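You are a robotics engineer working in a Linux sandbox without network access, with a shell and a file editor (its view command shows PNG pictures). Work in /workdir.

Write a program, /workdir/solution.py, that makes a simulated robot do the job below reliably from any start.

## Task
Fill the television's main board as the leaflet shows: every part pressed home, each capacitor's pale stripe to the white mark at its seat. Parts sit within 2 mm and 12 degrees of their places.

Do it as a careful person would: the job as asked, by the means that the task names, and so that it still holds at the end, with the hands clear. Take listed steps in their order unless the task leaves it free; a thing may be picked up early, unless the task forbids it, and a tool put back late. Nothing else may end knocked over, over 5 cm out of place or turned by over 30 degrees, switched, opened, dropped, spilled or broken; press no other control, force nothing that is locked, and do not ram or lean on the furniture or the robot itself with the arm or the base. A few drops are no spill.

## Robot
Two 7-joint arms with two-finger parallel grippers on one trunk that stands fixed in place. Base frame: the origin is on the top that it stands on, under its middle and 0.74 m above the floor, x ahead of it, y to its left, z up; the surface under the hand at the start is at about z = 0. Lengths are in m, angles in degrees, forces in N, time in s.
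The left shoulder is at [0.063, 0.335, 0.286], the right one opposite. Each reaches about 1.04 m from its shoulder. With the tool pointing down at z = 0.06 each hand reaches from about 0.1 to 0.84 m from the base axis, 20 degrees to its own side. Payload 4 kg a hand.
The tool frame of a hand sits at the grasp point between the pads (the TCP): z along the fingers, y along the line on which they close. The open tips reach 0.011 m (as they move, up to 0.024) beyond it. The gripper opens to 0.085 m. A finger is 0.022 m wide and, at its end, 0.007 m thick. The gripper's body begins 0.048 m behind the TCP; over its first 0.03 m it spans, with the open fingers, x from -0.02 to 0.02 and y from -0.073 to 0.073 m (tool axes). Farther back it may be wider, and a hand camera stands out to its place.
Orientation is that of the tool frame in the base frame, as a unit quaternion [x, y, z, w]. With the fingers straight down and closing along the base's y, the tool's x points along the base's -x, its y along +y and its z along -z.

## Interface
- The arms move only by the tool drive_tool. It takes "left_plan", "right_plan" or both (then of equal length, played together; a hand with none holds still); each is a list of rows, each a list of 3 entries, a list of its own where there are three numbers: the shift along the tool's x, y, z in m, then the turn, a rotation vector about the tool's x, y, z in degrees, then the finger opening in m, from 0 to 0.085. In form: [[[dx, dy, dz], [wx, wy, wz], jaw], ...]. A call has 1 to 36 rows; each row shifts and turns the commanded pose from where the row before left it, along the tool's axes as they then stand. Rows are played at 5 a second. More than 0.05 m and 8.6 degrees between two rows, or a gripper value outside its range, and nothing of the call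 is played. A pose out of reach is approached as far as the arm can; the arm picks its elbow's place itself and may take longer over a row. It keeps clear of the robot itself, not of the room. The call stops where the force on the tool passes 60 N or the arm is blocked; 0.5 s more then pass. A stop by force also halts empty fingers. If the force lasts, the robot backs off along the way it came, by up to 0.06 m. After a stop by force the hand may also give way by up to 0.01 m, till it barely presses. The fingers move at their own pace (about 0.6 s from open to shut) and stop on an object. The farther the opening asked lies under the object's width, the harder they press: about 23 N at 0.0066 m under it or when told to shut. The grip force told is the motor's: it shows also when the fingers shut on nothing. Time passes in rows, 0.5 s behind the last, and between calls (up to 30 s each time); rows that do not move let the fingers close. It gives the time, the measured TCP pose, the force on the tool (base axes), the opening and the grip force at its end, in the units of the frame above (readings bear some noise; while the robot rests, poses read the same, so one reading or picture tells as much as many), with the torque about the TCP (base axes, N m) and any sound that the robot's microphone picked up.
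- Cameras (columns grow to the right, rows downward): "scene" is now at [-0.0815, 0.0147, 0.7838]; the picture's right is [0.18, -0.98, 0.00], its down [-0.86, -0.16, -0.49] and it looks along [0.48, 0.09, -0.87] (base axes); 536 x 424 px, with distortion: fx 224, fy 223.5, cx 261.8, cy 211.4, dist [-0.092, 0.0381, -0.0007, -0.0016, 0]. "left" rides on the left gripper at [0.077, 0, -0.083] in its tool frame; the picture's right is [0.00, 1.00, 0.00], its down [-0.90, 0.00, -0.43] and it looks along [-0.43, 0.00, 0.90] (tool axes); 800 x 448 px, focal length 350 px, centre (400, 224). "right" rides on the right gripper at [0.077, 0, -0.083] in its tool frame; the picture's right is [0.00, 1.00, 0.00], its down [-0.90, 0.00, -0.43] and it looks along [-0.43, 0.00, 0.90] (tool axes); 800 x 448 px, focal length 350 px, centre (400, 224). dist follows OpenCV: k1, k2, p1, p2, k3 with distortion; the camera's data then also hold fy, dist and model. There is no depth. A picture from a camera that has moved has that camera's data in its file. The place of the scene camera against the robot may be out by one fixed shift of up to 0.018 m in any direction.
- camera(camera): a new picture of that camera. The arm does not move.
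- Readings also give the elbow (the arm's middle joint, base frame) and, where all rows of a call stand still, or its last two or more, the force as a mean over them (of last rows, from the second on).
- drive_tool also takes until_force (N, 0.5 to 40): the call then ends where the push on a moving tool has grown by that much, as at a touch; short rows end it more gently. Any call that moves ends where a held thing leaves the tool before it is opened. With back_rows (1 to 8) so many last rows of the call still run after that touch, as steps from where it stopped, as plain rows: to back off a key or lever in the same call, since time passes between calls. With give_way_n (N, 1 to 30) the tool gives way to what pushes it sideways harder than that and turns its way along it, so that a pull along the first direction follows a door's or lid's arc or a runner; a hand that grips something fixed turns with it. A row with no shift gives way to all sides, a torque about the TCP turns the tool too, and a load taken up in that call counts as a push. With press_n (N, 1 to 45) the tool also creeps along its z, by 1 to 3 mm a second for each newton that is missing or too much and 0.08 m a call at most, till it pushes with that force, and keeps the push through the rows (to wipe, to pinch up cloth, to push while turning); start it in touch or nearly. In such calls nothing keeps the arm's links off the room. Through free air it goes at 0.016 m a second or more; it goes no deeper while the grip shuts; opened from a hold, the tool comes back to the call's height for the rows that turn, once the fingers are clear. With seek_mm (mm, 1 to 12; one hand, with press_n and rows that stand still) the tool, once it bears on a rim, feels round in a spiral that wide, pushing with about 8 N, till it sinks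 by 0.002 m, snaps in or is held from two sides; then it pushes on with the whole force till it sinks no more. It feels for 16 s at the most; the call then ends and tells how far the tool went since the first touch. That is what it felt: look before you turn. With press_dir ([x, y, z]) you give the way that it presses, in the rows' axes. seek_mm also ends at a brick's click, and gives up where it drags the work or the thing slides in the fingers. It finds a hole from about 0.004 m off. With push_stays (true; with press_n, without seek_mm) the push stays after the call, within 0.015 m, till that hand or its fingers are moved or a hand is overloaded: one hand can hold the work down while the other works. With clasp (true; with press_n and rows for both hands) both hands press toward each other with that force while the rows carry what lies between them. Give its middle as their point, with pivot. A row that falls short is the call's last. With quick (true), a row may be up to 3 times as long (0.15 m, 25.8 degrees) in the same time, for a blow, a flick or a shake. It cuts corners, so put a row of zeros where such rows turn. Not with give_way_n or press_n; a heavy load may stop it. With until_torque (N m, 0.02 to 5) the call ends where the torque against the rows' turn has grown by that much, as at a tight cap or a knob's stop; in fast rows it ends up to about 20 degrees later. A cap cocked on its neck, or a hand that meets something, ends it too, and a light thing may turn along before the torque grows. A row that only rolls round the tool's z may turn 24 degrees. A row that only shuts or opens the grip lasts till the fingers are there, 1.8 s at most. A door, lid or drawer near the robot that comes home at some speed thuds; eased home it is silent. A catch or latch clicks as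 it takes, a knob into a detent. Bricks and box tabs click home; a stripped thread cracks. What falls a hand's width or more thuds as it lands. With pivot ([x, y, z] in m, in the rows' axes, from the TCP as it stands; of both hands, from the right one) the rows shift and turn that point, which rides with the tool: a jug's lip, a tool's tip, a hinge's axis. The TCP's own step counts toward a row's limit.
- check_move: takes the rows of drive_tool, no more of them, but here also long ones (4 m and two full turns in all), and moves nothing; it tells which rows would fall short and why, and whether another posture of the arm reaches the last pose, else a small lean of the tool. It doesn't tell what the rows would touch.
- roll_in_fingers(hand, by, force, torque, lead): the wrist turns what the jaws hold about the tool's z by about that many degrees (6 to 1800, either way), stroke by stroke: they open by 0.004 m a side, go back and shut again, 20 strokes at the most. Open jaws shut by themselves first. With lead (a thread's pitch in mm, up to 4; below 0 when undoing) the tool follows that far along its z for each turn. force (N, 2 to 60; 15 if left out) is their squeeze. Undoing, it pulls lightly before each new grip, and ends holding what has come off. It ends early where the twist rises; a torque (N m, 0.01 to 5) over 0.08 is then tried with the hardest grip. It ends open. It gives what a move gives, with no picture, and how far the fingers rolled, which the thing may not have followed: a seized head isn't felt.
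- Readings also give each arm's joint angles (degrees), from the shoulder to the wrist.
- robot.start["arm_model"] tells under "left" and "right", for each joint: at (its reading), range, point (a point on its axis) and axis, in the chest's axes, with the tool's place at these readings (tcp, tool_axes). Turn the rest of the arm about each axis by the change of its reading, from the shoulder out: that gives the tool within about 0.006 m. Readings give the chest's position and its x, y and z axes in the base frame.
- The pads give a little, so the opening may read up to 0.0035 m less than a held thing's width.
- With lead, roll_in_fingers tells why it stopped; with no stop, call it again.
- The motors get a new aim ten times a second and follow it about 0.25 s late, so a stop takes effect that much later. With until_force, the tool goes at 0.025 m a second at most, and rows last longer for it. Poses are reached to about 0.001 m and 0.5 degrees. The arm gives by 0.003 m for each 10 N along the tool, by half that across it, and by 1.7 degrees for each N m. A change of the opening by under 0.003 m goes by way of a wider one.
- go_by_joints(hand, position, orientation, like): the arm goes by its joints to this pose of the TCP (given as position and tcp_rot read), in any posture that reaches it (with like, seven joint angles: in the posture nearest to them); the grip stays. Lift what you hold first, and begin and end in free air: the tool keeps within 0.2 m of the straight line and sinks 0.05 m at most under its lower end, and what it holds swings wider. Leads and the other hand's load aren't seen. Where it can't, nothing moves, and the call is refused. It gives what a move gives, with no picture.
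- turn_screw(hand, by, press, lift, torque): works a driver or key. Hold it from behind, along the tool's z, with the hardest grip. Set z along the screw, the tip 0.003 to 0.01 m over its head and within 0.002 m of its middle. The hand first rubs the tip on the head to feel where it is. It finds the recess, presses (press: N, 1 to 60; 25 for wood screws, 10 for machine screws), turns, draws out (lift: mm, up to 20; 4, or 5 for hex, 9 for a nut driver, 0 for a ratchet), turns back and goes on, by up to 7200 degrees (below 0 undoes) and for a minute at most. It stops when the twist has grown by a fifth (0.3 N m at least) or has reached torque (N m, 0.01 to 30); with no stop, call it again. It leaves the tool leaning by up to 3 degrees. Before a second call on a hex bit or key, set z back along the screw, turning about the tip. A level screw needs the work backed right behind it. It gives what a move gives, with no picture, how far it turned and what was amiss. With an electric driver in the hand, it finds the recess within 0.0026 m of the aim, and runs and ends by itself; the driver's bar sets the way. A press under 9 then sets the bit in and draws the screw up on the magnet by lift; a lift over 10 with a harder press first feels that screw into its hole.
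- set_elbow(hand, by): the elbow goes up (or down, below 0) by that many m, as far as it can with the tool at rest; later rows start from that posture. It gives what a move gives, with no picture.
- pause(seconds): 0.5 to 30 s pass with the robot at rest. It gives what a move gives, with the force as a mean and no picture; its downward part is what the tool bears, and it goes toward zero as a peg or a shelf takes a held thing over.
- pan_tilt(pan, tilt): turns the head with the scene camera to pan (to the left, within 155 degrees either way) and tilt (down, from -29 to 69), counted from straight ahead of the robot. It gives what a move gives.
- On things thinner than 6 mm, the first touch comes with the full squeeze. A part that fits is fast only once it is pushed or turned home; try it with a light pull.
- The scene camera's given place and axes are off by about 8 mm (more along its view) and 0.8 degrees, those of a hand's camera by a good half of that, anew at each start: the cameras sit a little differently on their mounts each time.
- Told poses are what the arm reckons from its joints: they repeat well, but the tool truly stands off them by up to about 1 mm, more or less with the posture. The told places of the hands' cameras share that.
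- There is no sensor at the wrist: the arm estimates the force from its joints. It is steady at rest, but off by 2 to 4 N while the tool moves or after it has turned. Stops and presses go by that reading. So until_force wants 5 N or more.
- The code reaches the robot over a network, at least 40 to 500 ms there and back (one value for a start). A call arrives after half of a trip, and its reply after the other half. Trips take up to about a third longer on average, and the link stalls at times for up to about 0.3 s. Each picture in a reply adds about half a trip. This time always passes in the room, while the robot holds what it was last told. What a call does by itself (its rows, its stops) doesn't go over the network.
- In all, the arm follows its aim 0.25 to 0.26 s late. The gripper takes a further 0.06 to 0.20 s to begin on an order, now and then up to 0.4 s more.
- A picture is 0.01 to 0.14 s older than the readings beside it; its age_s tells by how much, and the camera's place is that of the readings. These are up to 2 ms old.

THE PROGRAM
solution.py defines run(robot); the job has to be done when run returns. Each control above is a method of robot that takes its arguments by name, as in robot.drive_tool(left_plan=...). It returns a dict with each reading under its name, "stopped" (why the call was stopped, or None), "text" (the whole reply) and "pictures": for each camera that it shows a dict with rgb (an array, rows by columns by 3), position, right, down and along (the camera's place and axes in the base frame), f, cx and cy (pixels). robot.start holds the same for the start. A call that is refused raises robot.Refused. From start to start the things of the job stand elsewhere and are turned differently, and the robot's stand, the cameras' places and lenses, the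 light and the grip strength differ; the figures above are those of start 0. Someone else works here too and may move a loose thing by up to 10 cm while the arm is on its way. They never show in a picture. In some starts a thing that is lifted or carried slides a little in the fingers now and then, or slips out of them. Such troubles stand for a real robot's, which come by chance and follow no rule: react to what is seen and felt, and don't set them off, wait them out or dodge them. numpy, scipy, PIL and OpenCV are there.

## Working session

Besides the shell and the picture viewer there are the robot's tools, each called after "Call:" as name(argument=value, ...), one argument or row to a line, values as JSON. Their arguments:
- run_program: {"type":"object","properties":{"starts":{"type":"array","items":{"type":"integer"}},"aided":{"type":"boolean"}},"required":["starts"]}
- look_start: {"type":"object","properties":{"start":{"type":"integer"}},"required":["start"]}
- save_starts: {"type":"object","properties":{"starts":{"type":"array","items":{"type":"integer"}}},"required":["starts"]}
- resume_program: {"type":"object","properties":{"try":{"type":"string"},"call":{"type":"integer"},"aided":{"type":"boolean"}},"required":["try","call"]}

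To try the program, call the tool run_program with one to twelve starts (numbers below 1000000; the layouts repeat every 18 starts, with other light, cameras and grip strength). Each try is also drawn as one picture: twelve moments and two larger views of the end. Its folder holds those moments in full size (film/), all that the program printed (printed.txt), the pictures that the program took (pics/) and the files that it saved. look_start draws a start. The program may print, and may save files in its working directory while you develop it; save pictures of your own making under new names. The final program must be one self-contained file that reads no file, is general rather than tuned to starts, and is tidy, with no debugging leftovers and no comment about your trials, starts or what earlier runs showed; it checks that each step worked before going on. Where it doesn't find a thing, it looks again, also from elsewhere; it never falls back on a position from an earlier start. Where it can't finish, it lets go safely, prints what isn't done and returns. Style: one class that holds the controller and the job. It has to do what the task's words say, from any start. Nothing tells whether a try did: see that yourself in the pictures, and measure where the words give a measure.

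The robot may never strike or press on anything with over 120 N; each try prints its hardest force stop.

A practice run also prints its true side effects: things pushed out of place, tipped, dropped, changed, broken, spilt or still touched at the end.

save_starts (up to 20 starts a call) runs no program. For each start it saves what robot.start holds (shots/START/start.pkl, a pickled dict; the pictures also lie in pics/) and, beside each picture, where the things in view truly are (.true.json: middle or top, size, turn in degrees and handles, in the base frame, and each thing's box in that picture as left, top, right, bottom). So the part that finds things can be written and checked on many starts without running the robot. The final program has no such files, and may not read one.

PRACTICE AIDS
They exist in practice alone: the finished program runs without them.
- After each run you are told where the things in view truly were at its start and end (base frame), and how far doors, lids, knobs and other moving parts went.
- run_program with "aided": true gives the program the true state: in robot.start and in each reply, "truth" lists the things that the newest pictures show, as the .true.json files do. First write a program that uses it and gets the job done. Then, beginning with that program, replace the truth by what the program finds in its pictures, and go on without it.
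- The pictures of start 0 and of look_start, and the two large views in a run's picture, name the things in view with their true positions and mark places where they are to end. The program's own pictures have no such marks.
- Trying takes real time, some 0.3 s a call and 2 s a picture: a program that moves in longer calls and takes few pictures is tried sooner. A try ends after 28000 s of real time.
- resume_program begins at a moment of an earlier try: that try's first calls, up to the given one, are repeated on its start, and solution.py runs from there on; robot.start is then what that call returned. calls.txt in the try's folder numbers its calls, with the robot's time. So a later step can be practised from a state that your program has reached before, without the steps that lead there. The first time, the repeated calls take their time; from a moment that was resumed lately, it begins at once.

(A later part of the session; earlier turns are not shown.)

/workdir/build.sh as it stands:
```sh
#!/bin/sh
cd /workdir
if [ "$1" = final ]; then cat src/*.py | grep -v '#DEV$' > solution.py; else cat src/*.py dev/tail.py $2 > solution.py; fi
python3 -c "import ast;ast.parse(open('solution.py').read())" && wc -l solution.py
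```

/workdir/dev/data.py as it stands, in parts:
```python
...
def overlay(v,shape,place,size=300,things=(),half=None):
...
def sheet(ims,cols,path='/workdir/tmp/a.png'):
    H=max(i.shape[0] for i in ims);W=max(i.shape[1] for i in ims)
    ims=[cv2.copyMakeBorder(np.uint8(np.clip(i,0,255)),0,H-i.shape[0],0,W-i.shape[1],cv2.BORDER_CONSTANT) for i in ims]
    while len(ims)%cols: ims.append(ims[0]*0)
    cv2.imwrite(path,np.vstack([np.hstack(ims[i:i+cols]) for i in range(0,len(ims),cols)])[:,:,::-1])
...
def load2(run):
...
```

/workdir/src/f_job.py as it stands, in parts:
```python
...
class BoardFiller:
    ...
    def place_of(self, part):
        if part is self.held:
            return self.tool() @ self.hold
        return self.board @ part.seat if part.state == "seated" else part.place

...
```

```bash
cd /workdir && cat src/e_plan.py dev/tail.py dev/data.py dev/exp_drop.py dev/stats.py
```

```text
# ---------------------------------------------------------------- finding a part that fell

def changes(before, after, things):
    """The spots, most striking first, at which two views from one place differ; those behind the things count less."""
    points = grid(480, 480, 1.5) + gaze(after, 20)
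    first, second = (sample(view.tone, project(view, points)) for view in (before, after))
    shown = in_frame(after, project(after, points), 6) & ~hidden(after, points, after.fingers)
    change = np.minimum(norm(second - first - np.median((second - first)[shown], 0), axis=-1), 0.4) * shown
    change = cv2.erode(change * np.where(hidden(before, points, things), 0.3, 1), np.ones((2, 2)))
    change = cv2.GaussianBlur(change, (0, 0), 5)
    peaks = (change == cv2.dilate(change, np.ones((9, 9)))) & (change > 0.03)
    return [spot[:3, 3] for spot in distinct(zip(change[peaks], map(pose, points[peaks])), 30)]


def edge_maps(view):
    """For twelve directions of an edge, how strong a one lies near each pixel."""
    across, along = np.mgrid[-7:8, -7:8]
    kernel = np.float32(across * np.exp(-across ** 2 / 2 - along ** 2 / 24))
    kernels = [cv2.warpAffine(kernel, cv2.getRotationMatrix2D((7, 7), -angle, 1), (15, 15)) for angle in range(0, 180, 15)]
    steps = [norm(cv2.filter2D(view.tone, -1, one * 1.5 / (kernel * across).sum()), axis=-1) for one in kernels]
    steps = np.maximum(steps - np.roll(steps, 6, 0), 0)
    return np.array([cv2.GaussianBlur(cv2.dilate(step / (step + 0.15), np.ones((3, 3))), (0, 0), 1.5) for step in steps])


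def tumbled_poses(views, shape, middles):
    """Rough poses, best first, at which the views may show the shape, turned in any way, with its middle at one of these points."""
    ups = unit(np.array([up for up in product((0, -0.41, 0.41, -1, 1), repeat=3) if max(np.abs(up)) == 1]))
    tilts = [pose(turn=Rotation.align_vectors((0, 0, 1), up)[0].as_rotvec(degrees=True)) for up in ups]
    turns = [level(0, 0, 0, yaw) @ tilt @ pose(-shape.middle) for tilt in tilts for yaw in range(0, 360, 15)]
    aspects, centre, scores = [], middles.mean(0), np.zeros((len(turns), len(middles)), np.float32)
    for eye in shape.middle + 220 * ups:
        points, tangents = (values.mean(1) for values in outline(shape, eye))
        shown = ~hidden(Record(camera=pose(eye)), points, [(np.eye(4), shape.solids)])
        aspects.append(np.array([points, points + tangents])[:, shown])
    for view in views:
        shifts = np.int32(np.round((project(view, middles) - project(view, centre)) / 2))
        pad = 2 * abs(shifts).max()
        windows = sliding_window_view(np.pad(edge_maps(view), ((0, 0), (pad, pad), (pad, pad))), (2 * pad + 1,) * 2, (1, 2))
        for turn, score in zip(turns, scores):
            aspect = aspects[np.argmax(ups @ turn[:3, :3].T @ (view.camera[:3, 3] - centre))]
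            pixels, ahead = project(view, apply(turn, aspect) + centre)
            x, y = np.int32(np.clip(pixels + 0.5, 0, np.array(view.rgb.shape[1::-1]) - 1)).T
            direction = np.int32(np.round(np.angle((ahead - pixels) @ [1, 1j], deg=True) / 15)) % 12
            crowding = np.exp(-cdist(pixels, pixels) ** 2 / 50).sum(1)
            votes = np.average(windows[direction, y, x, ::2, ::2], 0, np.float32(1 / crowding))
            score += votes[tuple((shifts + pad // 2).T[::-1])]
    return [pose(middles[scores[i].argmax()]) @ turns[i] for i in np.argsort(-scores.max(1))]


def fit_tumbled(views, shape, middles, things):
    """The pose, turned in any way and clear of the things, at which the shape best fits the views, and how well it does."""
    rough = (place for place in tumbled_poses(views, shape, middles) if clearance(apply(place, corners(shape.body)), things).min() > -6)
    fits = [fit_shape(views, shape, place, (3, 3, 3, 12, 12, 12), things, place @ pose(shape.middle)) for place in islice(rough, 40)]
    fits = [fit for fit in fits if clearance(apply(fit[0], corners(shape.body)), things).min() > -2.5]
    return max(fits, key=lambda fit: fit[1], default=(None, 0))


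def right_way_round(views, shape, place, top, things):
    """Of the turns of an upright part about its own axis, the one at which it fits and its top looks as it did before."""
    def merit(fit):
        seen = np.mean([top_of(view, shape, fit[0]) for view in views], 0)
        return fit[1] + 0.2 * unit((seen - seen.mean(0)).ravel()) @ unit((top - top.mean(0)).ravel())

    fits = [fit_shape(views, shape, place @ level(0, 0, 0, turn), (2, 2, 2, 4, 4, 8), things) for turn in range(0, 360, 15)]
    LOG("round", np.array([[merit(fit), fit[1]] for fit in fits[::6]]).T.ravel(), np.argmax([merit(fit) for fit in fits]) * 15)  #DEV
    return max(fits, key=merit)[0]


# ---------------------------------------------------------------- grips: poses of a tool in the frame of a part

DOWN = pose(turn=(0, 180, 0))
PAD_HALF_WIDTH = 11


def cloud(solids, step):
    """Points all through the solids, about this far apart."""
    points = []
    for solid in solids:
        half = (solid.high - solid.low) / 2
        inner = np.stack(np.meshgrid(*[np.linspace(-1, 1, int(2 * h / step) + 2) for h in half]), -1).reshape(-1, 3)
        if solid.drum:
            inner[:, :2] /= np.maximum(norm(inner[:, :2], axis=-1, keepdims=True), 1)
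        points.append(solid.low + half + inner * half)
    return np.concatenate(points)


def hand_solids(jaw):
    """The fingers, the gripper's body and the camera in the tool's frame."""
    return [*finger_solids(jaw), block(40, 136, (-75, -52)), block((-38, 95), 92, (-90, -70))]


def between_pads(points, x, tips, margin):
    """The points, given in a tool's axes, that lie between pads with their middle at x and their ends at tips."""
    return points[(abs(points[:, 0] - x) < PAD_HALF_WIDTH + margin) & (abs(points[:, 2] - tips + 17) < 17 + margin)]


def grip_at(axes, points, x, tips, upright=False):
    """The grip with these axes, centred on what lies between the pads; None unless they bear on two proper faces."""
    near, within = (between_pads(points, x, tips, margin)[:, 1] for margin in (1.5, -2.5))
    if not len(within) or np.ptp(within) < np.ptp(near) - 0.6:
        return None
    bearing = min((within < near.min() + 0.8).sum(), (within > near.max() - 0.8).sum())
    tool = axes @ pose((x, (near.min() + near.max()) / 2, tips - tip_reach(np.ptp(near))))
    foot = apply(tool, corners(finger_solids(np.ptp(near))[:2]))[:, 2].min()
    return Record(tool=tool, width=np.ptp(near), bearing=bearing, foot=foot, upright=upright)


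def upright_grips(shape):
    """The grips with which a part can be pressed into its seat, best first."""
    for lean, rise in product((0, 12, -12, 22, -22), (0, 3.5, 7)):
        axes = level(0, 0, shape.tips + rise + 8 + abs(lean) / 5, 90 * shape.across - 90) @ DOWN @ pose(turn=(0, lean, 0))
        if grip := grip_at(axes, apply(inv(axes), cloud(shape.body, 1.5)), 0, 8, upright=True):
            yield grip


def leaves_foot_free(grip, shape):
    """Whether the other hand has room to take the part by its foot."""
    return grip.foot > min(0.5 * shape.body[0].high[2], 14) and grip.tool[2, 2] < 0.1


def loose_grips(shape, place, home):
    """Grips from above for a part that lies anyhow, best first; the camera should point along home."""
    down, body, grips = -place[2, :3], cloud(shape.body, 1.5), []
    first = np.degrees(np.arctan2(down[1], down[0])) * shape.body[0].drum
    for yaw, lean in product(range(0, 360, 90), (0, 15, -15, 30, -30)):
        axes = level(*shape.middle, first + yaw) @ DOWN
        axes = axes @ pose(turn=(0, np.degrees(np.arctan2(down @ axes[:3, 0], down @ axes[:3, 2])) + lean, 0))
        points = apply(inv(axes), body)
        for x, short in product(np.linspace(-1, 1, 21) * (points[:, 0].max() + 6), (1.5, 4, 7, 11, 16, 22, 30)):
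            if grip := grip_at(axes, points, x, points[:, 2].max() - short):
                grip.merit = (4 * leaves_foot_free(grip, shape) + np.tanh(grip.bearing / 40) - abs(x) / 100
                              + 2 * down @ axes[:3, 2] + 0.3 * home @ (place @ axes)[:2, 0])
                grips.append(grip)
    yield from sorted(grips, key=lambda grip: -grip.merit)


def foot_grip(shape, grip):
    """The grip with which the other hand, coming along the line on which this grip closes, takes the part by its foot."""
    height = min(0.62 * grip.foot, 0.36 * shape.body[0].high[2], 9)
    axes = level(0, 0, height - PAD_HALF_WIDTH, np.degrees(np.arctan2(*-grip.tool[1::-1, 1]))) @ pose(turn=(0, 90, 0))
    return grip_at(axes, apply(inv(axes), cloud(shape.body, 1.5)), 0, 7) or foot_grip(shape, Record(tool=grip.tool, foot=height))


import pickle, time, traceback
np.set_printoptions(precision=2, suppress=True, linewidth=250)
LINES = []
def LOG(*a):
    LINES.append(' '.join('%.2f' % x if isinstance(x, (float, np.floating)) else str(x) for x in a))
_print = print
def print(*a):
    LOG('PRINT', *a); sum(l.startswith('PRINT') for l in LINES) < 9 and _print(*a)
class Spy:
    def __init__(s, robot): s.r = robot; s.start = robot.start; s.Refused = robot.Refused; s.n = 0; s.shots = []; s.job = None
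    def __getattr__(s, name):
        def call(**k):
            r = getattr(s.r, name)(**k); s.n += 1; j = s.job
            if name == 'camera':
                p = dict(list(r['pictures'].values())[0]); p['png'] = cv2.imencode('.png', p.pop('rgb'))[1]
                s.shots.append(dict(n=s.n, cam=k['camera'], pic=p, truth=r.get('truth'), reading={a: b for a, b in j.reading.items() if a not in ('pictures', 'arm_model')},
                    job=pickle.dumps({a: b for a, b in vars(j).items() if a not in ('robot', 'reading', 'printed', 'overviews', 'setbacks')})))
                LOG('#%d picture %d' % (s.n, len(s.shots) - 1))
                if r.get('truth') and j.held:
                    P = j.place_of(j.held); K = j.held.kind
                    for t in r['truth']:
                        d = apply(inv(P), np.array(t['centre']) * 1000) - (0, 0, (K.height - K.pins) / 2)
                        if t['name'] == K.name and norm(d) < 25: LOG('  true load', d, 'yaw', wrap(t['yaw'] - yaw_of(P)), 'tilt', t['tilt'])
            elif name == 'check_move':
                if 'fall short' in r['text']: LOG('#%d check' % s.n, r['text'][:300])
            else:
                extra = [l[:300].replace('the force on the tool changed by as much as was asked','touch').split('; the commanded')[0] for l in r['text'].split('\n') if not l.startswith(('left_', 'right_', 'chest', 'head', 't:', 'left joints', 'right joints'))]
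                h = 'right' if 'right_plan' in k else 'left'
                LOG('#%d' % s.n, r['t'], name[:5], {a: (len(b) if 'plan' in a else b) for a, b in k.items() if a != 'press_dir'}, np.array(r[h + '_position']) * 1000, 'F', r[h + '_contact_force'], 'w', r[h + '_width'] * 1000, r[h + '_grip_force'], 'q', np.int32(r[h + '_joint angles']), *extra)
            return r
        return call
def run(robot):
    spy = Spy(robot); spy.job = job = BoardFiller(spy); t = time.time()
    try: job.run()
    except Exception: _print(traceback.format_exc()[-900:])
    finally:
        _print('t', job.reading['t'], 'calls', spy.n, 'pics', len(spy.shots), 'real', round(time.time() - t), 'cpu', round(time.process_time()))
        pickle.dump(dict(shots=spy.shots, printed=job.printed), open('shots.pkl', 'wb')); open('log.txt', 'w').write('\n'.join(LINES) + '\n')
import pickle, sys, time
for f in ('a_geom','b_model','c_board','d_parts','e_plan','f_job'):
    try: exec(open(f'/workdir/src/{f}.py').read())
    except FileNotFoundError: pass
np.set_printoptions(precision=2, suppress=True, linewidth=200)
import functools
class View:
    def __init__(s,**k): s.__dict__.update(k)
    @property
    @functools.lru_cache(24)
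    def rgb(s): return np.float32(s.rgb8)
    @property
    @functools.lru_cache(24)
    def tone(s): return tone_of(s.rgb)
def overlay(v,shape,place,size=300,things=(),half=None):
    P,_=outline(shape,apply(inv(place),v.camera[:3,3]));P=apply(place,P).reshape(-1,3)
    U=project(v,P);c=(U.min(0)+U.max(0))/2;h=half or np.ptp(U,axis=0).max()/2+6
    U=U[~hidden(v,P,[(place,shape.solids),*v.fingers,*things])]
    k=size/2/h
    im=cv2.warpAffine(v.rgb8,np.array([[k,0,size/2-k*c[0]],[0,k,size/2-k*c[1]]]),(size,size),flags=cv2.INTER_CUBIC)
    im=np.uint8((im/255)**.7*255)
    for u in (U-c)*k+size/2: cv2.circle(im,tuple(np.int32(u*16)),10,(255,0,255),-1,cv2.LINE_AA,4)
    return im
def load(f, mounts=None):
    out=[]
    for s in pickle.load(open(f,'rb')):
        h=list(s['pictures'])[0]; p=s['pictures'][h]
        told = pose(np.array(p['position']) * 1000, Rotation.from_matrix(np.array([p['right'], p['down'], p['along']]).T).as_rotvec(degrees=True))
        m=mounts[h] if mounts else s['mount']
        v=View(rgb8=p['rgb'], told=told, camera=told@m, focal=p['f'], centre=np.array([p['cx'], p['cy']]) - .5, tag=s.get('tag',''), truth=s.get('truth'), hand=h)
        if 'state' in s:
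            st=s['state']; v.tool=pose(np.array(st[h + '_position']) * 1000, Rotation.from_quat(st[h + '_tcp_rot']).as_rotvec(degrees=True)); v.jaw=st[h+'_width']*1000
        else:
            v.tool=told@inv(np.array([[0,-.903,-.43,77],[1,0,0,0],[0,-.43,.903,-83],[0,0,0,1]])); v.jaw=85
        v.fingers=[(v.tool,finger_solids(v.jaw))]
        out.append(v)
    return out
def sheet(ims,cols,path='/workdir/tmp/a.png'):
    H=max(i.shape[0] for i in ims);W=max(i.shape[1] for i in ims)
    ims=[cv2.copyMakeBorder(np.uint8(np.clip(i,0,255)),0,H-i.shape[0],0,W-i.shape[1],cv2.BORDER_CONSTANT) for i in ims]
    while len(ims)%cols: ims.append(ims[0]*0)
    cv2.imwrite(path,np.vstack([np.hstack(ims[i:i+cols]) for i in range(0,len(ims),cols)])[:,:,::-1])
def load_start(s):
    d=pickle.load(open(f'/workdir/shots/{s}/start.pkl','rb'));out=[]
    for h in ('left','right'):
        p=d['pictures'][h]
        told = pose(np.array(p['position']) * 1000, Rotation.from_matrix(np.array([p['right'], p['down'], p['along']]).T).as_rotvec(degrees=True))
        tool=pose(np.array(d[h + '_position']) * 1000, Rotation.from_quat(d[h + '_tcp_rot']).as_rotvec(degrees=True))
        out.append(View(rgb8=p['rgb'],told=told,camera=told,focal=p['f'],centre=np.array([p['cx'], p['cy']]) - .5,fingers=[(tool,finger_solids(85))],tool=tool,hand=h))
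    return out

def LOG(*a): pass
def load2(run):
    D=pickle.load(open(f'/workdir/runs/{run}/shots.pkl','rb'));out=[]
    for s in D['shots']:
        p=s['pic'];j=BoardFiller.__new__(BoardFiller);j.__dict__.update(pickle.loads(s['job']));j.reading=s['reading'];j.printed=D['printed']
        told=pose(np.multiply(p['position'],1000),turn_of(np.transpose([p[n] for n in ('right','down','along')])));h=s['cam']
        tool=told@inv(MOUNT)
        if not hasattr(j,'helping'): j.helping=False;j.reading_error=dict(left=getattr(j,'reading_error',np.zeros(3)),right=np.zeros(3))
        for a,b in zip(j.parts,LEAFLET): a.kind=b[0]
        out.append(View(rgb8=cv2.imdecode(p['png'],1),told=told,camera=told@j.mount_error,tool=tool,focal=p['f'],centre=np.array([p['cx'],p['cy']])-.5,fingers=[(tool,finger_solids(j.opening()))],job=j,truth=s['truth'],n=s['n'],age=p.get('age_s')))
    return out
import re,glob
def drops(pattern='011'):
    out=[]
    for f in sorted(glob.glob(f'/workdir/runs/{pattern}*/log.txt')):
        run=f.split('/')[3];V=load2(run)
        for l in open(f):
            if l.startswith('DROP'):
                x=[float(a) for a in re.findall(r'-?\d+\.?\d*',l)];k,n0,n1=map(int,x[:3]);kind=LEAFLET[k][0]
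                old=[t['centre'] for t in V[n0].truth if t['name']==kind.name]
                new=[t for v in V[n1:n1+5] for t in v.truth if t['name']==kind.name and all(norm(np.subtract(t['centre'],o))>.004 for o in old)]
                out.append(Record(run=run,k=k,kind=kind,before=V[n0],seen=V[n0+1],after=V[n1],close=V[n1+1:n1+5],spots=np.reshape(x[3:],(-1,3)),true=new[-1] if new else None))
    return out

def drop_install(self, part):
    k = self.parts.index(part) if False else [p is part for p in self.parts].index(True)
    if not hasattr(self, 'rng'):
        self.rng = np.random.default_rng(int(abs(self.robot.start['left_position'][0]) * 1e4) + int(self.robot.start['pictures']['left']['rgb'].sum()) % 1000); self.phase = self.rng.integers(3)
    if (k + self.phase) % 3: return INSTALL(self, part)
    before = self.look_at(self.board[:3, 3], 440, yaw_of(self.board) - 90, jaw=0); n0 = len(self.robot.shots) - 1
    self.pick(part)
    goal = self.board @ part.seat @ inv(self.hold); h = self.safe_height()
    if self.rng.random() < 0.5:
        self.travel(goal); self.move(raised(goal, self.rng.uniform(15, 70)))
    else:
        f = self.rng.uniform(0, 1); t = self.tool(); t[:3, 3] += f * (goal - t)[:3, 3]; self.travel(t)
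    self.held, part.state = None, 'lost'
    self.move(level(*self.rng.normal(0, 6, 2), 0) @ self.tool(), jaw=self.opening() + 20, pace=2.5); self.move(rest=5)
    self.travel(before.tool, jaw=0); after = self.look(); n1 = len(self.robot.shots) - 1
    spots = changes(before, after, [(part.place, part.kind.solids)])
    LOG('DROP', k, n0, n1, *spots[:4])
    for hd in (-180, -90, 0, 75):
        try: self.look_at(spots[0], 220, yaw_of(self.board) + hd, jaw=85)
        except Setback as e: print(e)
INSTALL, BoardFiller.install = BoardFiller.install, drop_install
import re,sys,glob,numpy as np,collections
np.set_printoptions(precision=2,suppress=True,linewidth=200)
def vec(s): return np.array([float(x) for x in re.findall(r'-?\d+\.?\d*',s)])
ALL=collections.defaultdict(list)
for f in sorted(sum([glob.glob(f'/workdir/runs/{a}*/log.txt') for a in sys.argv[1:]],[])):
    cur=None;name=None
    for l in open(f):
        if l.startswith('see '): name=l[4:l.index('[')].strip(); seen=l
        if l.startswith('load') and cur is None: cur=dict(name=name,run=f.split('/')[3],press=[],loads=[],true=tl); ALL[name].append(cur)
        if l.startswith('see '): cur=None; tl=[]
        if l.startswith('  true load'): tl.append(vec(l))
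        if cur:
            if l.startswith('load'): cur['loads'].append(vec(l))
            if l.startswith('press'): cur['press'].append(np.r_[vec(l)[0],vec(l)[-3:]])
for n,L in ALL.items():
    ok=[c for c in L if c['press'] and len(c['press'])<=2]
    print(n,len(L),'easy',len(ok),'press',np.mean([c['press'][-1][1:] for c in ok],0),np.std([c['press'][-1][1:] for c in ok],0),'loadz %.2f %.2f q %.2f %.2f'%(np.mean([c['loads'][0][2] for c in L]),np.std([c['loads'][0][2] for c in L]),np.mean([c['loads'][0][-1] for c in L]),np.min([c['loads'][0][-1] for c in L])), 'true',*( (np.median([c['true'][1][:4] for c in L if len(c['true'])>1],0),) if len(L[0]['true'])>1 else ()))
    for c in L:
        t=c['true']
        if len(c['press'])>2 or (len(t)>1 and (abs(t[1]-t[0])[:3].max()>1.6 or t[1][4]>2)): print('     ',c['run'],len(c['press']),*[p for p in c['press'][:3]],'load',c['loads'][0][[2,6]],'true',*t[:2])
```

```bash
cd /workdir && ./build.sh dev
```

```text
1225 solution.py
```

Call:
run_program(
  starts=[1,4,9],
  aided=true,
)

```text
start 1: the program ran to its end; ended at 2314 s after 787 calls; force stops 0; side effects: none; picture: runs/012_start1/film.png
truly, at the start (base frame, m): main board middle [0.34, 0.157, 0.015], turned -132.0 degrees; fuse carrier middle [0.181, 0.008, 0.018], turned -133.0 degrees; fuse carrier middle [0.142, -0.135, 0.018], turned -133.0 degrees; coil can middle [0.474, 0.337, 0.021], turned -135.0 degrees; coil can middle [0.569, 0.336, 0.021], turned -135.0 degrees; relay middle [0.137, -0.04, 0.021], turned -133.0 degrees; delay line middle [0.568, 0.431, 0.024], turned -135.0 degrees; short capacitor middle [0.231, -0.038, 0.025], turned -133.0 degrees; short capacitor middle [0.092, -0.089, 0.025], turned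 -133.0 degrees; yellow signal card middle [0.571, 0.241, 0.031], turned -135.0 degrees; blue signal card middle [0.616, 0.383, 0.031], turned -135.0 degrees; red signal card middle [0.617, 0.288, 0.031], turned -135.0 degrees; green signal card middle [0.523, 0.289, 0.031], turned -135.0 degrees; tall capacitor middle [0.187, -0.086, 0.03], turned -133.0 degrees; tall capacitor middle [0.281, -0.084, 0.03], turned -133.0 degrees; tuner can middle [0.521, 0.384, 0.035], turned -135.0 degrees
truly, at the end (base frame, m): main board middle [0.34, 0.157, 0.015], turned -132.0 degrees; fuse carrier middle [0.242, 0.141, 0.025], turned -132.0 degrees; fuse carrier middle [0.219, 0.115, 0.025], turned -132.0 degrees; coil can middle [0.334, 0.163, 0.028], turned -132.0 degrees; coil can middle [0.358, 0.19, 0.028], turned -132.0 degrees; relay middle [0.326, 0.234, 0.028], turned -132.0 degrees; delay line middle [0.361, 0.273, 0.031], turned -132.0 degrees; short capacitor middle [0.298, 0.199, 0.032], turned -132.0 degrees; short capacitor middle [0.27, 0.169, 0.032], turned -132.0 degrees; yellow signal card middle [0.456, 0.204, 0.048], turned -132.0 degrees; blue signal card middle [0.433, 0.179, 0.048], turned -132.0 degrees; red signal card middle [0.41, 0.153, 0.048], turned -132.0 degrees; green signal card middle [0.387, 0.128, 0.048], turned -132.0 degrees; tall capacitor middle [0.299, 0.124, 0.037], turned -132.0 degrees; tall capacitor middle [0.267, 0.088, 0.037], turned -132.0 degrees; tuner can middle [0.398, 0.235, 0.042], turned -132.0 degrees
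heat sink: it slipped out of the fingers
line transformer: it slipped out of the fingers
line transformer: it is nowhere to be seen
line transformer: it is nowhere to be seen
line transformer: it is nowhere to be seen
line transformer: it is nowhere to be seen
line transformer: it is nowhere to be seen
line transformer: it is nowhere to be seen
t 2313.7 calls 787 pics 275 real 2998 cpu 862

start 4: the program ran to its end; ended at 630 s after 316 calls; force stops 0; side effects: none; picture: runs/012_start4/film.png
truly, at the start (base frame, m): main board middle [0.409, 0.111, 0.015], turned -138.0 degrees; fuse carrier middle [0.157, 0.014, 0.018], turned -127.0 degrees; fuse carrier middle [0.131, -0.133, 0.018], turned -127.0 degrees; coil can middle [0.474, 0.337, 0.021], turned -135.0 degrees; coil can middle [0.569, 0.336, 0.021], turned -135.0 degrees; relay middle [0.117, -0.039, 0.021], turned -127.0 degrees; delay line middle [0.568, 0.431, 0.024], turned -135.0 degrees; short capacitor middle [0.211, -0.028, 0.025], turned -127.0 degrees; short capacitor middle [0.077, -0.091, 0.025], turned -127.0 degrees; yellow signal card middle [0.571, 0.241, 0.031], turned -135.0 degrees; blue signal card middle [0.616, 0.383, 0.031], turned -135.0 degrees; red signal card middle [0.617, 0.288, 0.031], turned -135.0 degrees; green signal card middle [0.523, 0.289, 0.031], turned -135.0 degrees; tall capacitor middle [0.171, -0.08, 0.03], turned -127.0 degrees; tall capacitor middle [0.265, -0.069, 0.03], turned -127.0 degrees; tuner can middle [0.521, 0.384, 0.035], turned -135.0 degrees
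truly, at the end (base frame, m): main board middle [0.409, 0.111, 0.015], turned -138.0 degrees; fuse carrier middle [0.309, 0.105, 0.025], turned -138.0 degrees; fuse carrier middle [0.283, 0.082, 0.025], turned -138.0 degrees; coil can middle [0.403, 0.118, 0.028], turned -138.0 degrees; coil can middle [0.43, 0.142, 0.028], turned -138.0 degrees; relay middle [0.402, 0.188, 0.028], turned -138.0 degrees; delay line middle [0.442, 0.224, 0.031], turned -138.0 degrees; short capacitor middle [0.371, 0.157, 0.032], turned -138.0 degrees; short capacitor middle [0.339, 0.13, 0.032], turned -138.0 degrees; yellow signal card middle [0.528, 0.145, 0.048], turned -138.0 degrees; blue signal card middle [0.503, 0.122, 0.048], turned -138.0 degrees; red signal card middle [0.477, 0.1, 0.048], turned -138.0 degrees; green signal card middle [0.452, 0.077, 0.048], turned -138.0 degrees; tall capacitor middle [0.364, 0.082, 0.037], turned -138.0 degrees; tall capacitor middle [0.329, 0.05, 0.037], turned -138.0 degrees; tuner can middle [0.474, 0.181, 0.042], turned -138.0 degrees
heat sink: it does not seem to sit in its seat
All parts are pressed home.
t 629.2 calls 316 pics 82 real 740 cpu 50

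start 9: the program ran to its end; ended at 841 s after 429 calls; force stops 0; side effects: none; picture: runs/012_start9/film.png
truly, at the start (base frame, m): main board middle [0.325, 0.026, 0.015], turned -129.0 degrees; fuse carrier middle [0.094, -0.043, 0.018], turned -135.0 degrees; fuse carrier middle [0.049, -0.185, 0.018], turned -135.0 degrees; coil can middle [0.417, 0.261, 0.021], turned -142.0 degrees; coil can middle [0.511, 0.249, 0.021], turned -142.0 degrees; relay middle [0.047, -0.09, 0.021], turned -135.0 degrees; delay line middle [0.521, 0.343, 0.024], turned -142.0 degrees; short capacitor middle [0.142, -0.091, 0.025], turned -135.0 degrees; short capacitor middle [0.001, -0.136, 0.025], turned -135.0 degrees; yellow signal card middle [0.502, 0.155, 0.031], turned -142.0 degrees; blue signal card middle [0.563, 0.29, 0.031], turned -142.0 degrees; red signal card middle [0.553, 0.196, 0.031], turned -142.0 degrees; green signal card middle [0.459, 0.208, 0.031], turned -142.0 degrees; tall capacitor middle [0.095, -0.138, 0.03], turned -135.0 degrees; tall capacitor middle [0.19, -0.139, 0.03], turned -135.0 degrees; tuner can middle [0.469, 0.302, 0.035], turned -142.0 degrees
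truly, at the end (base frame, m): main board middle [0.325, 0.026, 0.015], turned -129.0 degrees; fuse carrier middle [0.228, 0.004, 0.025], turned -129.0 degrees; fuse carrier middle [0.206, -0.023, 0.025], turned -129.0 degrees; coil can middle [0.318, 0.031, 0.028], turned -129.0 degrees; coil can middle [0.341, 0.06, 0.028], turned -129.0 degrees; relay middle [0.307, 0.101, 0.028], turned -129.0 degrees; delay line middle [0.34, 0.143, 0.031], turned -129.0 degrees; short capacitor middle [0.385, 0.109, 0.031], turned -125.0 degrees; short capacitor middle [0.254, 0.033, 0.032], turned -129.0 degrees; yellow signal card middle [0.438, 0.079, 0.048], turned -129.0 degrees; blue signal card middle [0.416, 0.053, 0.048], turned -129.0 degrees; red signal card middle [0.395, 0.026, 0.048], turned -129.0 degrees; green signal card middle [0.374, 0.0, 0.048], turned -129.0 degrees; tall capacitor middle [0.286, -0.01, 0.037], turned -129.0 degrees; tall capacitor middle [0.256, -0.047, 0.037], turned -129.0 degrees; tuner can middle [0.402, 0.23, 0.021], turned 169.0 degrees
short capacitor: it does not go into its seat
short capacitor: the arm does not reach that far
short capacitor: the arm does not reach that far
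short capacitor: the arm does not reach that far
short capacitor: the arm does not reach that far
short capacitor: the arm does not reach that far
short capacitor: the arm does not reach that far
short capacitor: the arm does not reach that far
t 840.8 calls 429 pics 86 real 1023 cpu 37
```

```bash
cd /workdir && grep -n "PRINT" runs/012_start9/log.txt | head -30 | cut -c1-150; awk '/^see short/{c++} c>=1' runs/012_start9/log.txt | head -70 | cut -c1-260
```

```text
235:PRINT short capacitor: it does not go into its seat
262:PRINT short capacitor: the arm does not reach that far
268:PRINT short capacitor: the arm does not reach that far
274:PRINT short capacitor: the arm does not reach that far
280:PRINT short capacitor: the arm does not reach that far
286:PRINT short capacitor: the arm does not reach that far
292:PRINT short capacitor: the arm does not reach that far
298:PRINT short capacitor: the arm does not reach that far
304:PRINT short capacitor: the arm does not reach that far
552:PRINT tuner can: it does not go into its seat
555:PRINT tuner can: the arm does not reach that far
561:PRINT tuner can: the arm does not reach that far
567:PRINT tuner can: the arm does not reach that far
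573:PRINT tuner can: the arm does not reach that far
579:PRINT tuner can: the arm does not reach that far
585:PRINT tuner can: the arm does not reach that far
591:PRINT tuner can: the arm does not reach that far
597:PRINT tuner can: the arm does not reach that far
603:PRINT tuner can: the arm does not reach that far
639:PRINT Not done: short capacitor (lost), tuner can (lost)
see short capacitor [-0.52 -0.62  0.  ] [0.   0.   0.21] 0.64
pale 0.82
#115 198.10 drive {'left_plan': 15, 'until_force': 8} [142.6 -90.2  45.6] F [0.2, -0.6, -0.8] w 37.80 0.00 q [  84   37    7  109   -8   33 -116]
#116 199.30 drive {'left_plan': 1} [142.6 -90.2  45.6] F [0.1, -0.6, -1.2] w 21.80 38.30 q [  84   37    7  109   -8   33 -116]
#117 201.50 drive {'left_plan': 8} [279.7  66.4 127.3] F [0.1, 0.5, -1.6] w 21.80 38.80 q [ 60  20  13 120  -7  39 -93]
#118 picture 31
  true load [ 0.89 -0.22 -0.17] yaw -18.93 tilt 0
load [0.   0.05 0.11] [-0.   -0.    5.55] 0.56
board [324.62  27.91] -128.80 12154 0.81
#119 205.50 drive {'left_plan': 14, 'until_force': 8} [279.7  66.7  63.9] F [0.8, -0.8, 0.6] w 21.80 38.60 q [ 57  28   9 125  -9  26 -85]
#120 207.10 drive {'left_plan': 6, 'until_force': 6} [278.7  68.2  58.7] F [-3.0, 1.1, 2.4] w 21.80 38.20 q [ 57  29   9 125 -10  26 -85] stopped in row 5 (left hand): touch
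#121 208.70 drive {'left_plan': 5, 'press_n': 15} [278.9  68.3  58.5] F [-3.9, 3.6, 13.9] w 21.80 38.80 q [ 56  29   8 125 -10  26 -84]
press 15 [-0.41 -1.22  6.5 ]
#122 210.10 drive {'left_plan': 4} [280.3  66.4 122. ] F [-0.4, -0.5, 0.9] w 21.80 38.80 q [ 59  20  12 121  -6  37 -88]
#123 picture 32
  true load [ 0.62 -0.17  0.03] yaw -24.84 tilt 0
load [-0.   -0.    0.06] [0.  0.  1.2] 0.57
board [324.83  27.61] -128.79 12181 0.84
#124 213.90 drive {'left_plan': 13, 'until_force': 8} [279.4  66.1  64. ] F [0.0, 0.6, -2.1] w 21.80 38.70 q [ 56  28   9 124 -10  27 -84]
#125 215.40 drive {'left_plan': 6, 'until_force': 6} [278.2  68.2  58.6] F [-2.0, 1.0, 2.5] w 21.80 39.00 q [ 56  29   8 125 -10  25 -83] stopped in row 5 (left hand): touch
#126 217.00 drive {'left_plan': 5, 'press_n': 15} [278.4  68.   58.3] F [-4.8, 3.9, 14.5] w 21.80 38.70 q [ 56  29   8 125 -10  26 -83]
press 15 [ 0.11 -1.87  6.37]
#127 233.90 drive {'left_plan': 5, 'press_n': 24, 'seek_mm': 3} [278.8  59.4  58.6] F [0.6, -2.6, 6.3] w 21.80 38.50 q [ 58  29   9 124 -11  25 -85] the left tool went since the first touch: [0.0002, -0.0084, 0.0002]
press 24 [6.55 4.34 6.67]
#128 235.30 drive {'left_plan': 4} [277.6  69.4 124.6] F [0.0, 0.3, 0.5] w 21.80 38.70 q [ 60  20  13 121  -7  39 -85]
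#129 picture 33
  true load [ 0.75 -0.16 -0.65] yaw -26.18 tilt 0
load [ 0.   -0.02  0.05] [ 0.   -0.   -0.45] 0.56
board [324.83  27.49] -128.80 12724 0.85
#130 239.10 drive {'left_plan': 13, 'until_force': 8} [279.8  66.9  63.5] F [-0.9, -0.8, 0.6] w 21.80 38.60 q [ 58  28  10 125 -11  26 -83]
#131 240.70 drive {'left_plan': 6, 'until_force': 6} [278.5  67.9  58.8] F [-1.4, 2.1, 0.2] w 21.80 39.40 q [ 57  29  10 125 -11  26 -83] stopped in row 5 (left hand): touch
#132 242.30 drive {'left_plan': 5, 'press_n': 15} [278.6  67.9  58.6] F [-3.0, 3.7, 13.4] w 21.80 38.60 q [ 57  29  10 125 -11  26 -83]
press 15 [-0.23 -1.65  6.69]
#133 259.10 drive {'left_plan': 5, 'press_n': 24, 'seek_mm': 4} [275.7  67.1  58.5] F [0.1, 2.1, 8.4] w 21.80 38.90 q [ 58  29  10 125 -12  25 -83] the left tool went since the first touch: [-0.0029, -0.0007, 0.0]
press 24 [ 2.22 -3.27  6.59]
#134 260.60 drive {'left_plan': 4} [280.   66.6 124. ] F [0.4, -0.4, -0.6] w 21.80 38.50 q [ 61  20  14 121  -7  38 -86]
#135 picture 34
  true load [ 1.26 -0.45 -0.06] yaw -25.50 tilt 1
load [-0.    0.03  0.05] [-0.    0.   -0.03] 0.57
board [324.73  27.43] -128.79 12479 0.84
#136 264.30 drive {'left_plan': 13, 'until_force': 8} [279.4  67.1  63.9] F [0.2, -0.3, -0.6] w 21.80 38.90 q [ 58  28  11 124 -11  27 -82]
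#137 266.00 drive {'left_plan': 6, 'until_force': 6} [277.9  67.5  58.6] F [-1.8, 2.0, 1.2] w 21.80 39.00 q [ 58  29  10 125 -12  25 -82] stopped in row 5 (left hand): touch
#138 267.70 drive {'left_plan': 5, 'press_n': 15} [278.1  67.3  58.5] F [-4.0, 4.7, 14.1] w 21.80 39.20 q [ 57  29  10 125 -12  25 -82]
press 15 [ 0.6  -1.46  6.64]
#139 284.50 drive {'left_plan': 5, 'press_n': 24, 'seek_mm': 5} [273.4  65.3  58.3] F [3.1, -0.5, 8.2] w 21.80 39.10 q [ 59  29  11 126 -12  24 -83] the left tool went since the first touch: [-0.0048, -0.0019, 0.0]
press 24 [ 4.97 -3.44  6.44]
#140 285.90 drive {'left_plan': 4} [276.6  68.9 122.6] F [0.0, 0.1, -0.2] w 21.80 38.90 q [ 61  20  14 121  -8  39 -85]
#141 picture 35
  true load [ 0.99  0.32 -0.71] yaw -25.08 tilt 1
load [ 0.   -0.05  0.08] [-0.    0.    0.07] 0.56
board [324.97  27.48] -128.81 12562 0.85
#142 289.70 drive {'left_plan': 13, 'until_force': 8} [281.   67.1  63.7] F [0.7, 0.6, -0.2] w 21.80 38.30 q [ 58  28  12 125 -12  26 -82]
#143 291.30 drive {'left_plan': 6, 'until_force': 6} [278.6  68.1  58.6] F [-3.3, 0.2, 2.6] w 21.80 38.60 q [ 58  29  11 125 -12  26 -81] stopped in row 5 (left hand): touch
#144 292.90 drive {'left_plan': 5, 'press_n': 15} [278.9  67.8  58.4] F [-4.6, 4.3, 16.5] w 21.80 38.70 q [ 58  29  11 125 -12  26 -81]
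press 15 [-0.31 -1.48  6.63]
#145 309.70 drive {'left_plan': 5, 'press_n': 24, 'seek_mm': 6} [276.9  63.8  56.9] F [3.6, 3.1, 6.5] w 21.80 38.60 q [ 63  29  14 128 -11  20 -83] the left tool went since the first touch: [-0.002, -0.0039, -0.0013]
press 24 [3.07 1.72 5.22]
PRINT short capacitor: it does not go into its seat
#146 314.10 drive {'left_plan': 19} [389.2 105.8 123.7] F [-0.6, -0.7, -0.5] w 21.80 39.40 q [32 53 -3 70  1 96  0]
#147 318.10 drive {'left_plan': 15, 'until_force': 6} [391.5 107.8  53.7] F [-0.6, 0.4, 1.6] w 21.80 39.20 q [32 59 -2 72  2 88 -1] stopped in row 15 (left hand): touch
#148 319.10 drive {'left_plan': 1} [391.2 107.9  53.4] F [-0.8, 0.3, -1.2] w 30.40 0.10 q [32 59 -2 72  2 88 -1]
#149 320.50 drive {'left_plan': 4} [412.   93.1  83.6] F [-0.7, 0.3, -0.8] w 30.40 0.10 q [32 59 -2 64  2 95 -1]
#150 321.30 drive {'left_plan': 1} [412.   93.2 114.7] F [0.5, 0.2, 0.4] w 30.40 0.10 q [32 57 -2 64  2 98 -1]
#151 323.30 drive {'left_plan': 7} [412.2 -43.4 332.1] F [0.3, 0.6, 1.0] w 0.00 29.00 q [43 28 -6 64  2 87 -9]
#152 picture 36
board [324.46  27.25] -128.80 17844 0.72
#153 331.60 drive {'left_plan': 15} [379.  103.7 134.7] F [-1.3, -2.4, -0.9] w 59.70 0.10 q [ 13  27 -29 110  17  46  91]
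#154 picture 37
#155 334.50 drive {'left_plan': 10} [398.5  96.6 134.9] F [-0.4, 0.2, 0.1] w 60.10 0.00 q [ 28  26  -8 107   5  46  34]
#156 picture 38
```

View /workdir/runs/012_start9/film.png

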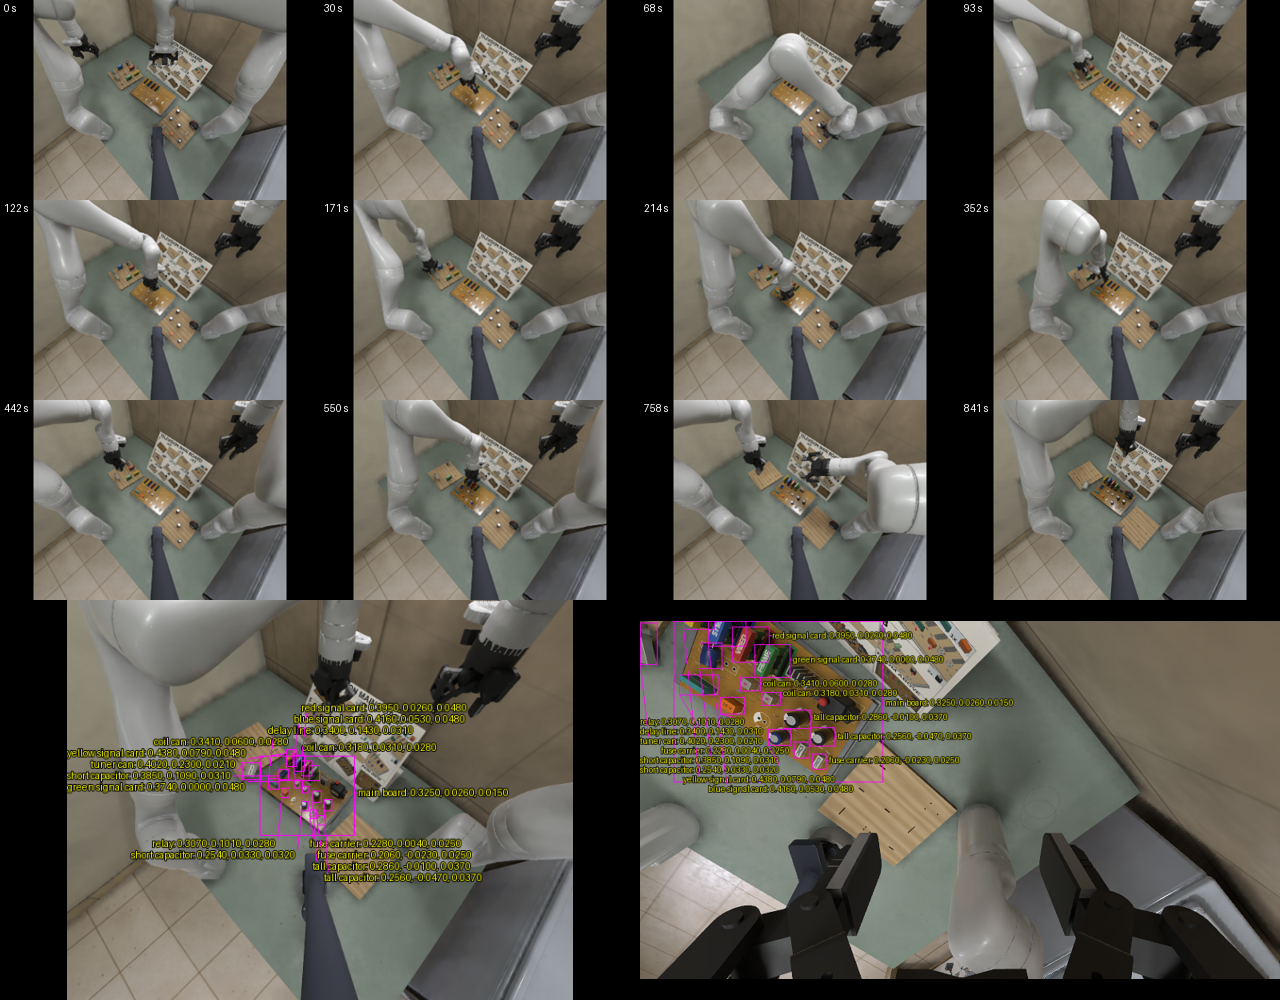

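```bash
cd /workdir && sed -n 250,275p runs/012_start9/log.txt | cut -c1-420; cat > tmp/t50.py <<'E'
exec(open('/workdir/dev/data.py').read())
V=load2('012_start9')
ims=[]
for i in (30,31,32):
    v=V[i];j=v.job;p=j.parts[6]
    ims.append(overlay(v,p.kind,j.place_of(p),400,half=70))
v=V[31];ims.append(cv2.resize(v.rgb8[150:330,310:490],(400,400),interpolation=cv2.INTER_CUBIC))
sheet(ims,4)
E
python3 tmp/t50.py
```

```text
#159 340.50 drive {'left_plan': 10} [397.9 129.6 135.4] F [-0.6, -0.9, -0.6] w 60.10 0.10 q [ 52  25  30 112 -17  46 -88]
#160 picture 40
tumbled short capacitor 0.64 [396.09 108.28  31.15] [-0.15 -0.99  0.07]
grip False 21.78 37.78 14.12 72 [405.38 102.63  44.62 -31.32   0.    -0.  ]
#162 351.80 drive {'left_plan': 11} [404.9 103.1 113.6] F [-1.4, -1.0, -0.2] w 37.80 0.00 q [  66   35   49  110  -34   50 -148]
#163 picture 41
see short capacitor [ 1.18 -0.25 -0.84] [-0.28 -1.78  0.13] 0.52
pale -0.09
#164 355.60 drive {'left_plan': 15, 'until_force': 8} [403.3 103.   44.9] F [-0.5, -0.5, 0.0] w 37.40 0.10 q [  61   42   42  113  -43   41 -142]
#165 356.80 drive {'left_plan': 1} [403.4 103.1  44.8] F [-0.6, -1.0, 0.1] w 21.80 38.70 q [  61   42   42  113  -43   41 -142]
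#166 362.40 drive {'left_plan': 25} [379.2 220.1 250.2] F [0.5, 0.7, -0.3] w 21.80 39.30 q [ 35   7  18 109  -2  63   9]
#167 366.40 drive {'right_plan': 18} [328.6 -29.  336. ] F [-4.2, 0.2, 0.2] w 37.40 0.10 q [  21   -7    3  145 -103   41   47] right hand out of reach, approached as far as the arm can: row 11 (row 11: joint 4 at its end (1 is at the shoulder); short by 0.008 m and 2.0 degrees)
PRINT short capacitor: the arm does not reach that far
#168 367.40 drive {'right_plan': 1} [328.5 -29.  336. ] F [-4.0, 0.5, 0.1] w 51.50 0.20 q [  21   -7    3  145 -103   41   47]
#169 368.40 drive {'right_plan': 2} [306.3 -78.8 362.7] F [-3.0, 1.4, -0.4] w 51.50 0.10 q [  4 -17   3 144 -81  53  33]
#170 371.70 drive {'right_plan': 13} [ 290.8 -290.6  440. ] F [-4.0, 1.1, 2.8] w 51.50 0.10 q [ -5 -10 -10  91  -2  99  -5]
#171 372.70 drive {'left_plan': 2} [379.2 219.9 250.1] F [1.6, 0.8, 0.4] w 21.80 38.90 q [ 35   7  18 109  -2  63   9]
#172 376.30 drive {'right_plan': 18} [328.4 -26.2 334.2] F [-4.3, -0.4, -0.3] w 37.40 0.10 q [  -9   -6  -23  145 -104   47   48] right hand out of reach, approached as far as the arm can: row 11 (row 11: joint 4 at its end (1 is at the shoulder); short by 0.004 m and 1.0 degrees)
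PRINT short capacitor: the arm does not reach that far
#173 377.30 drive {'right_plan': 1} [328.4 -26.4 334.1] F [-4.4, -1.1, -0.5] w 51.50 0.10 q [  -8   -6  -23  145 -103   47   48]
#174 378.50 drive {'right_plan': 2} [306.4 -76.3 360.7] F [-4.6, 0.0, -0.4] w 51.50 0.10 q [-29 -16 -20 144 -82  67  37]
#175 381.70 drive {'right_plan': 13} [ 290.1 -290.4  439.7] F [-0.9, 0.8, 3.5] w 51.50 0.10 q [-33 -12 -30  90  -6  99   2]
#176 382.70 drive {'left_plan': 2} [379.2 220.  250. ] F [1.9, 1.7, -0.2] w 21.80 38.20 q [ 35   7  18 109  -2  63   9]
#177 387.50 drive {'right_plan': 18} [330.4 -19.7 334. ] F [-4.8, 0.1, 0.0] w 37.40 0.00 q [-70 -18 -68 145 -99  71  45] right hand out of reach, approached as far as the arm can: row 12 (row 12: joint 4 at its end (1 is at the shoulder); short by 0.024 m and 6.0 degrees)
PRINT short capacitor: the arm does not reach that far
#178 388.70 drive {'right_plan': 1} [330.4 -19.7 334.1] F [-4.7, -0.3, -0.1] w 51.50 0.00 q [-70 -18 -68 145 -99  71  45]
```

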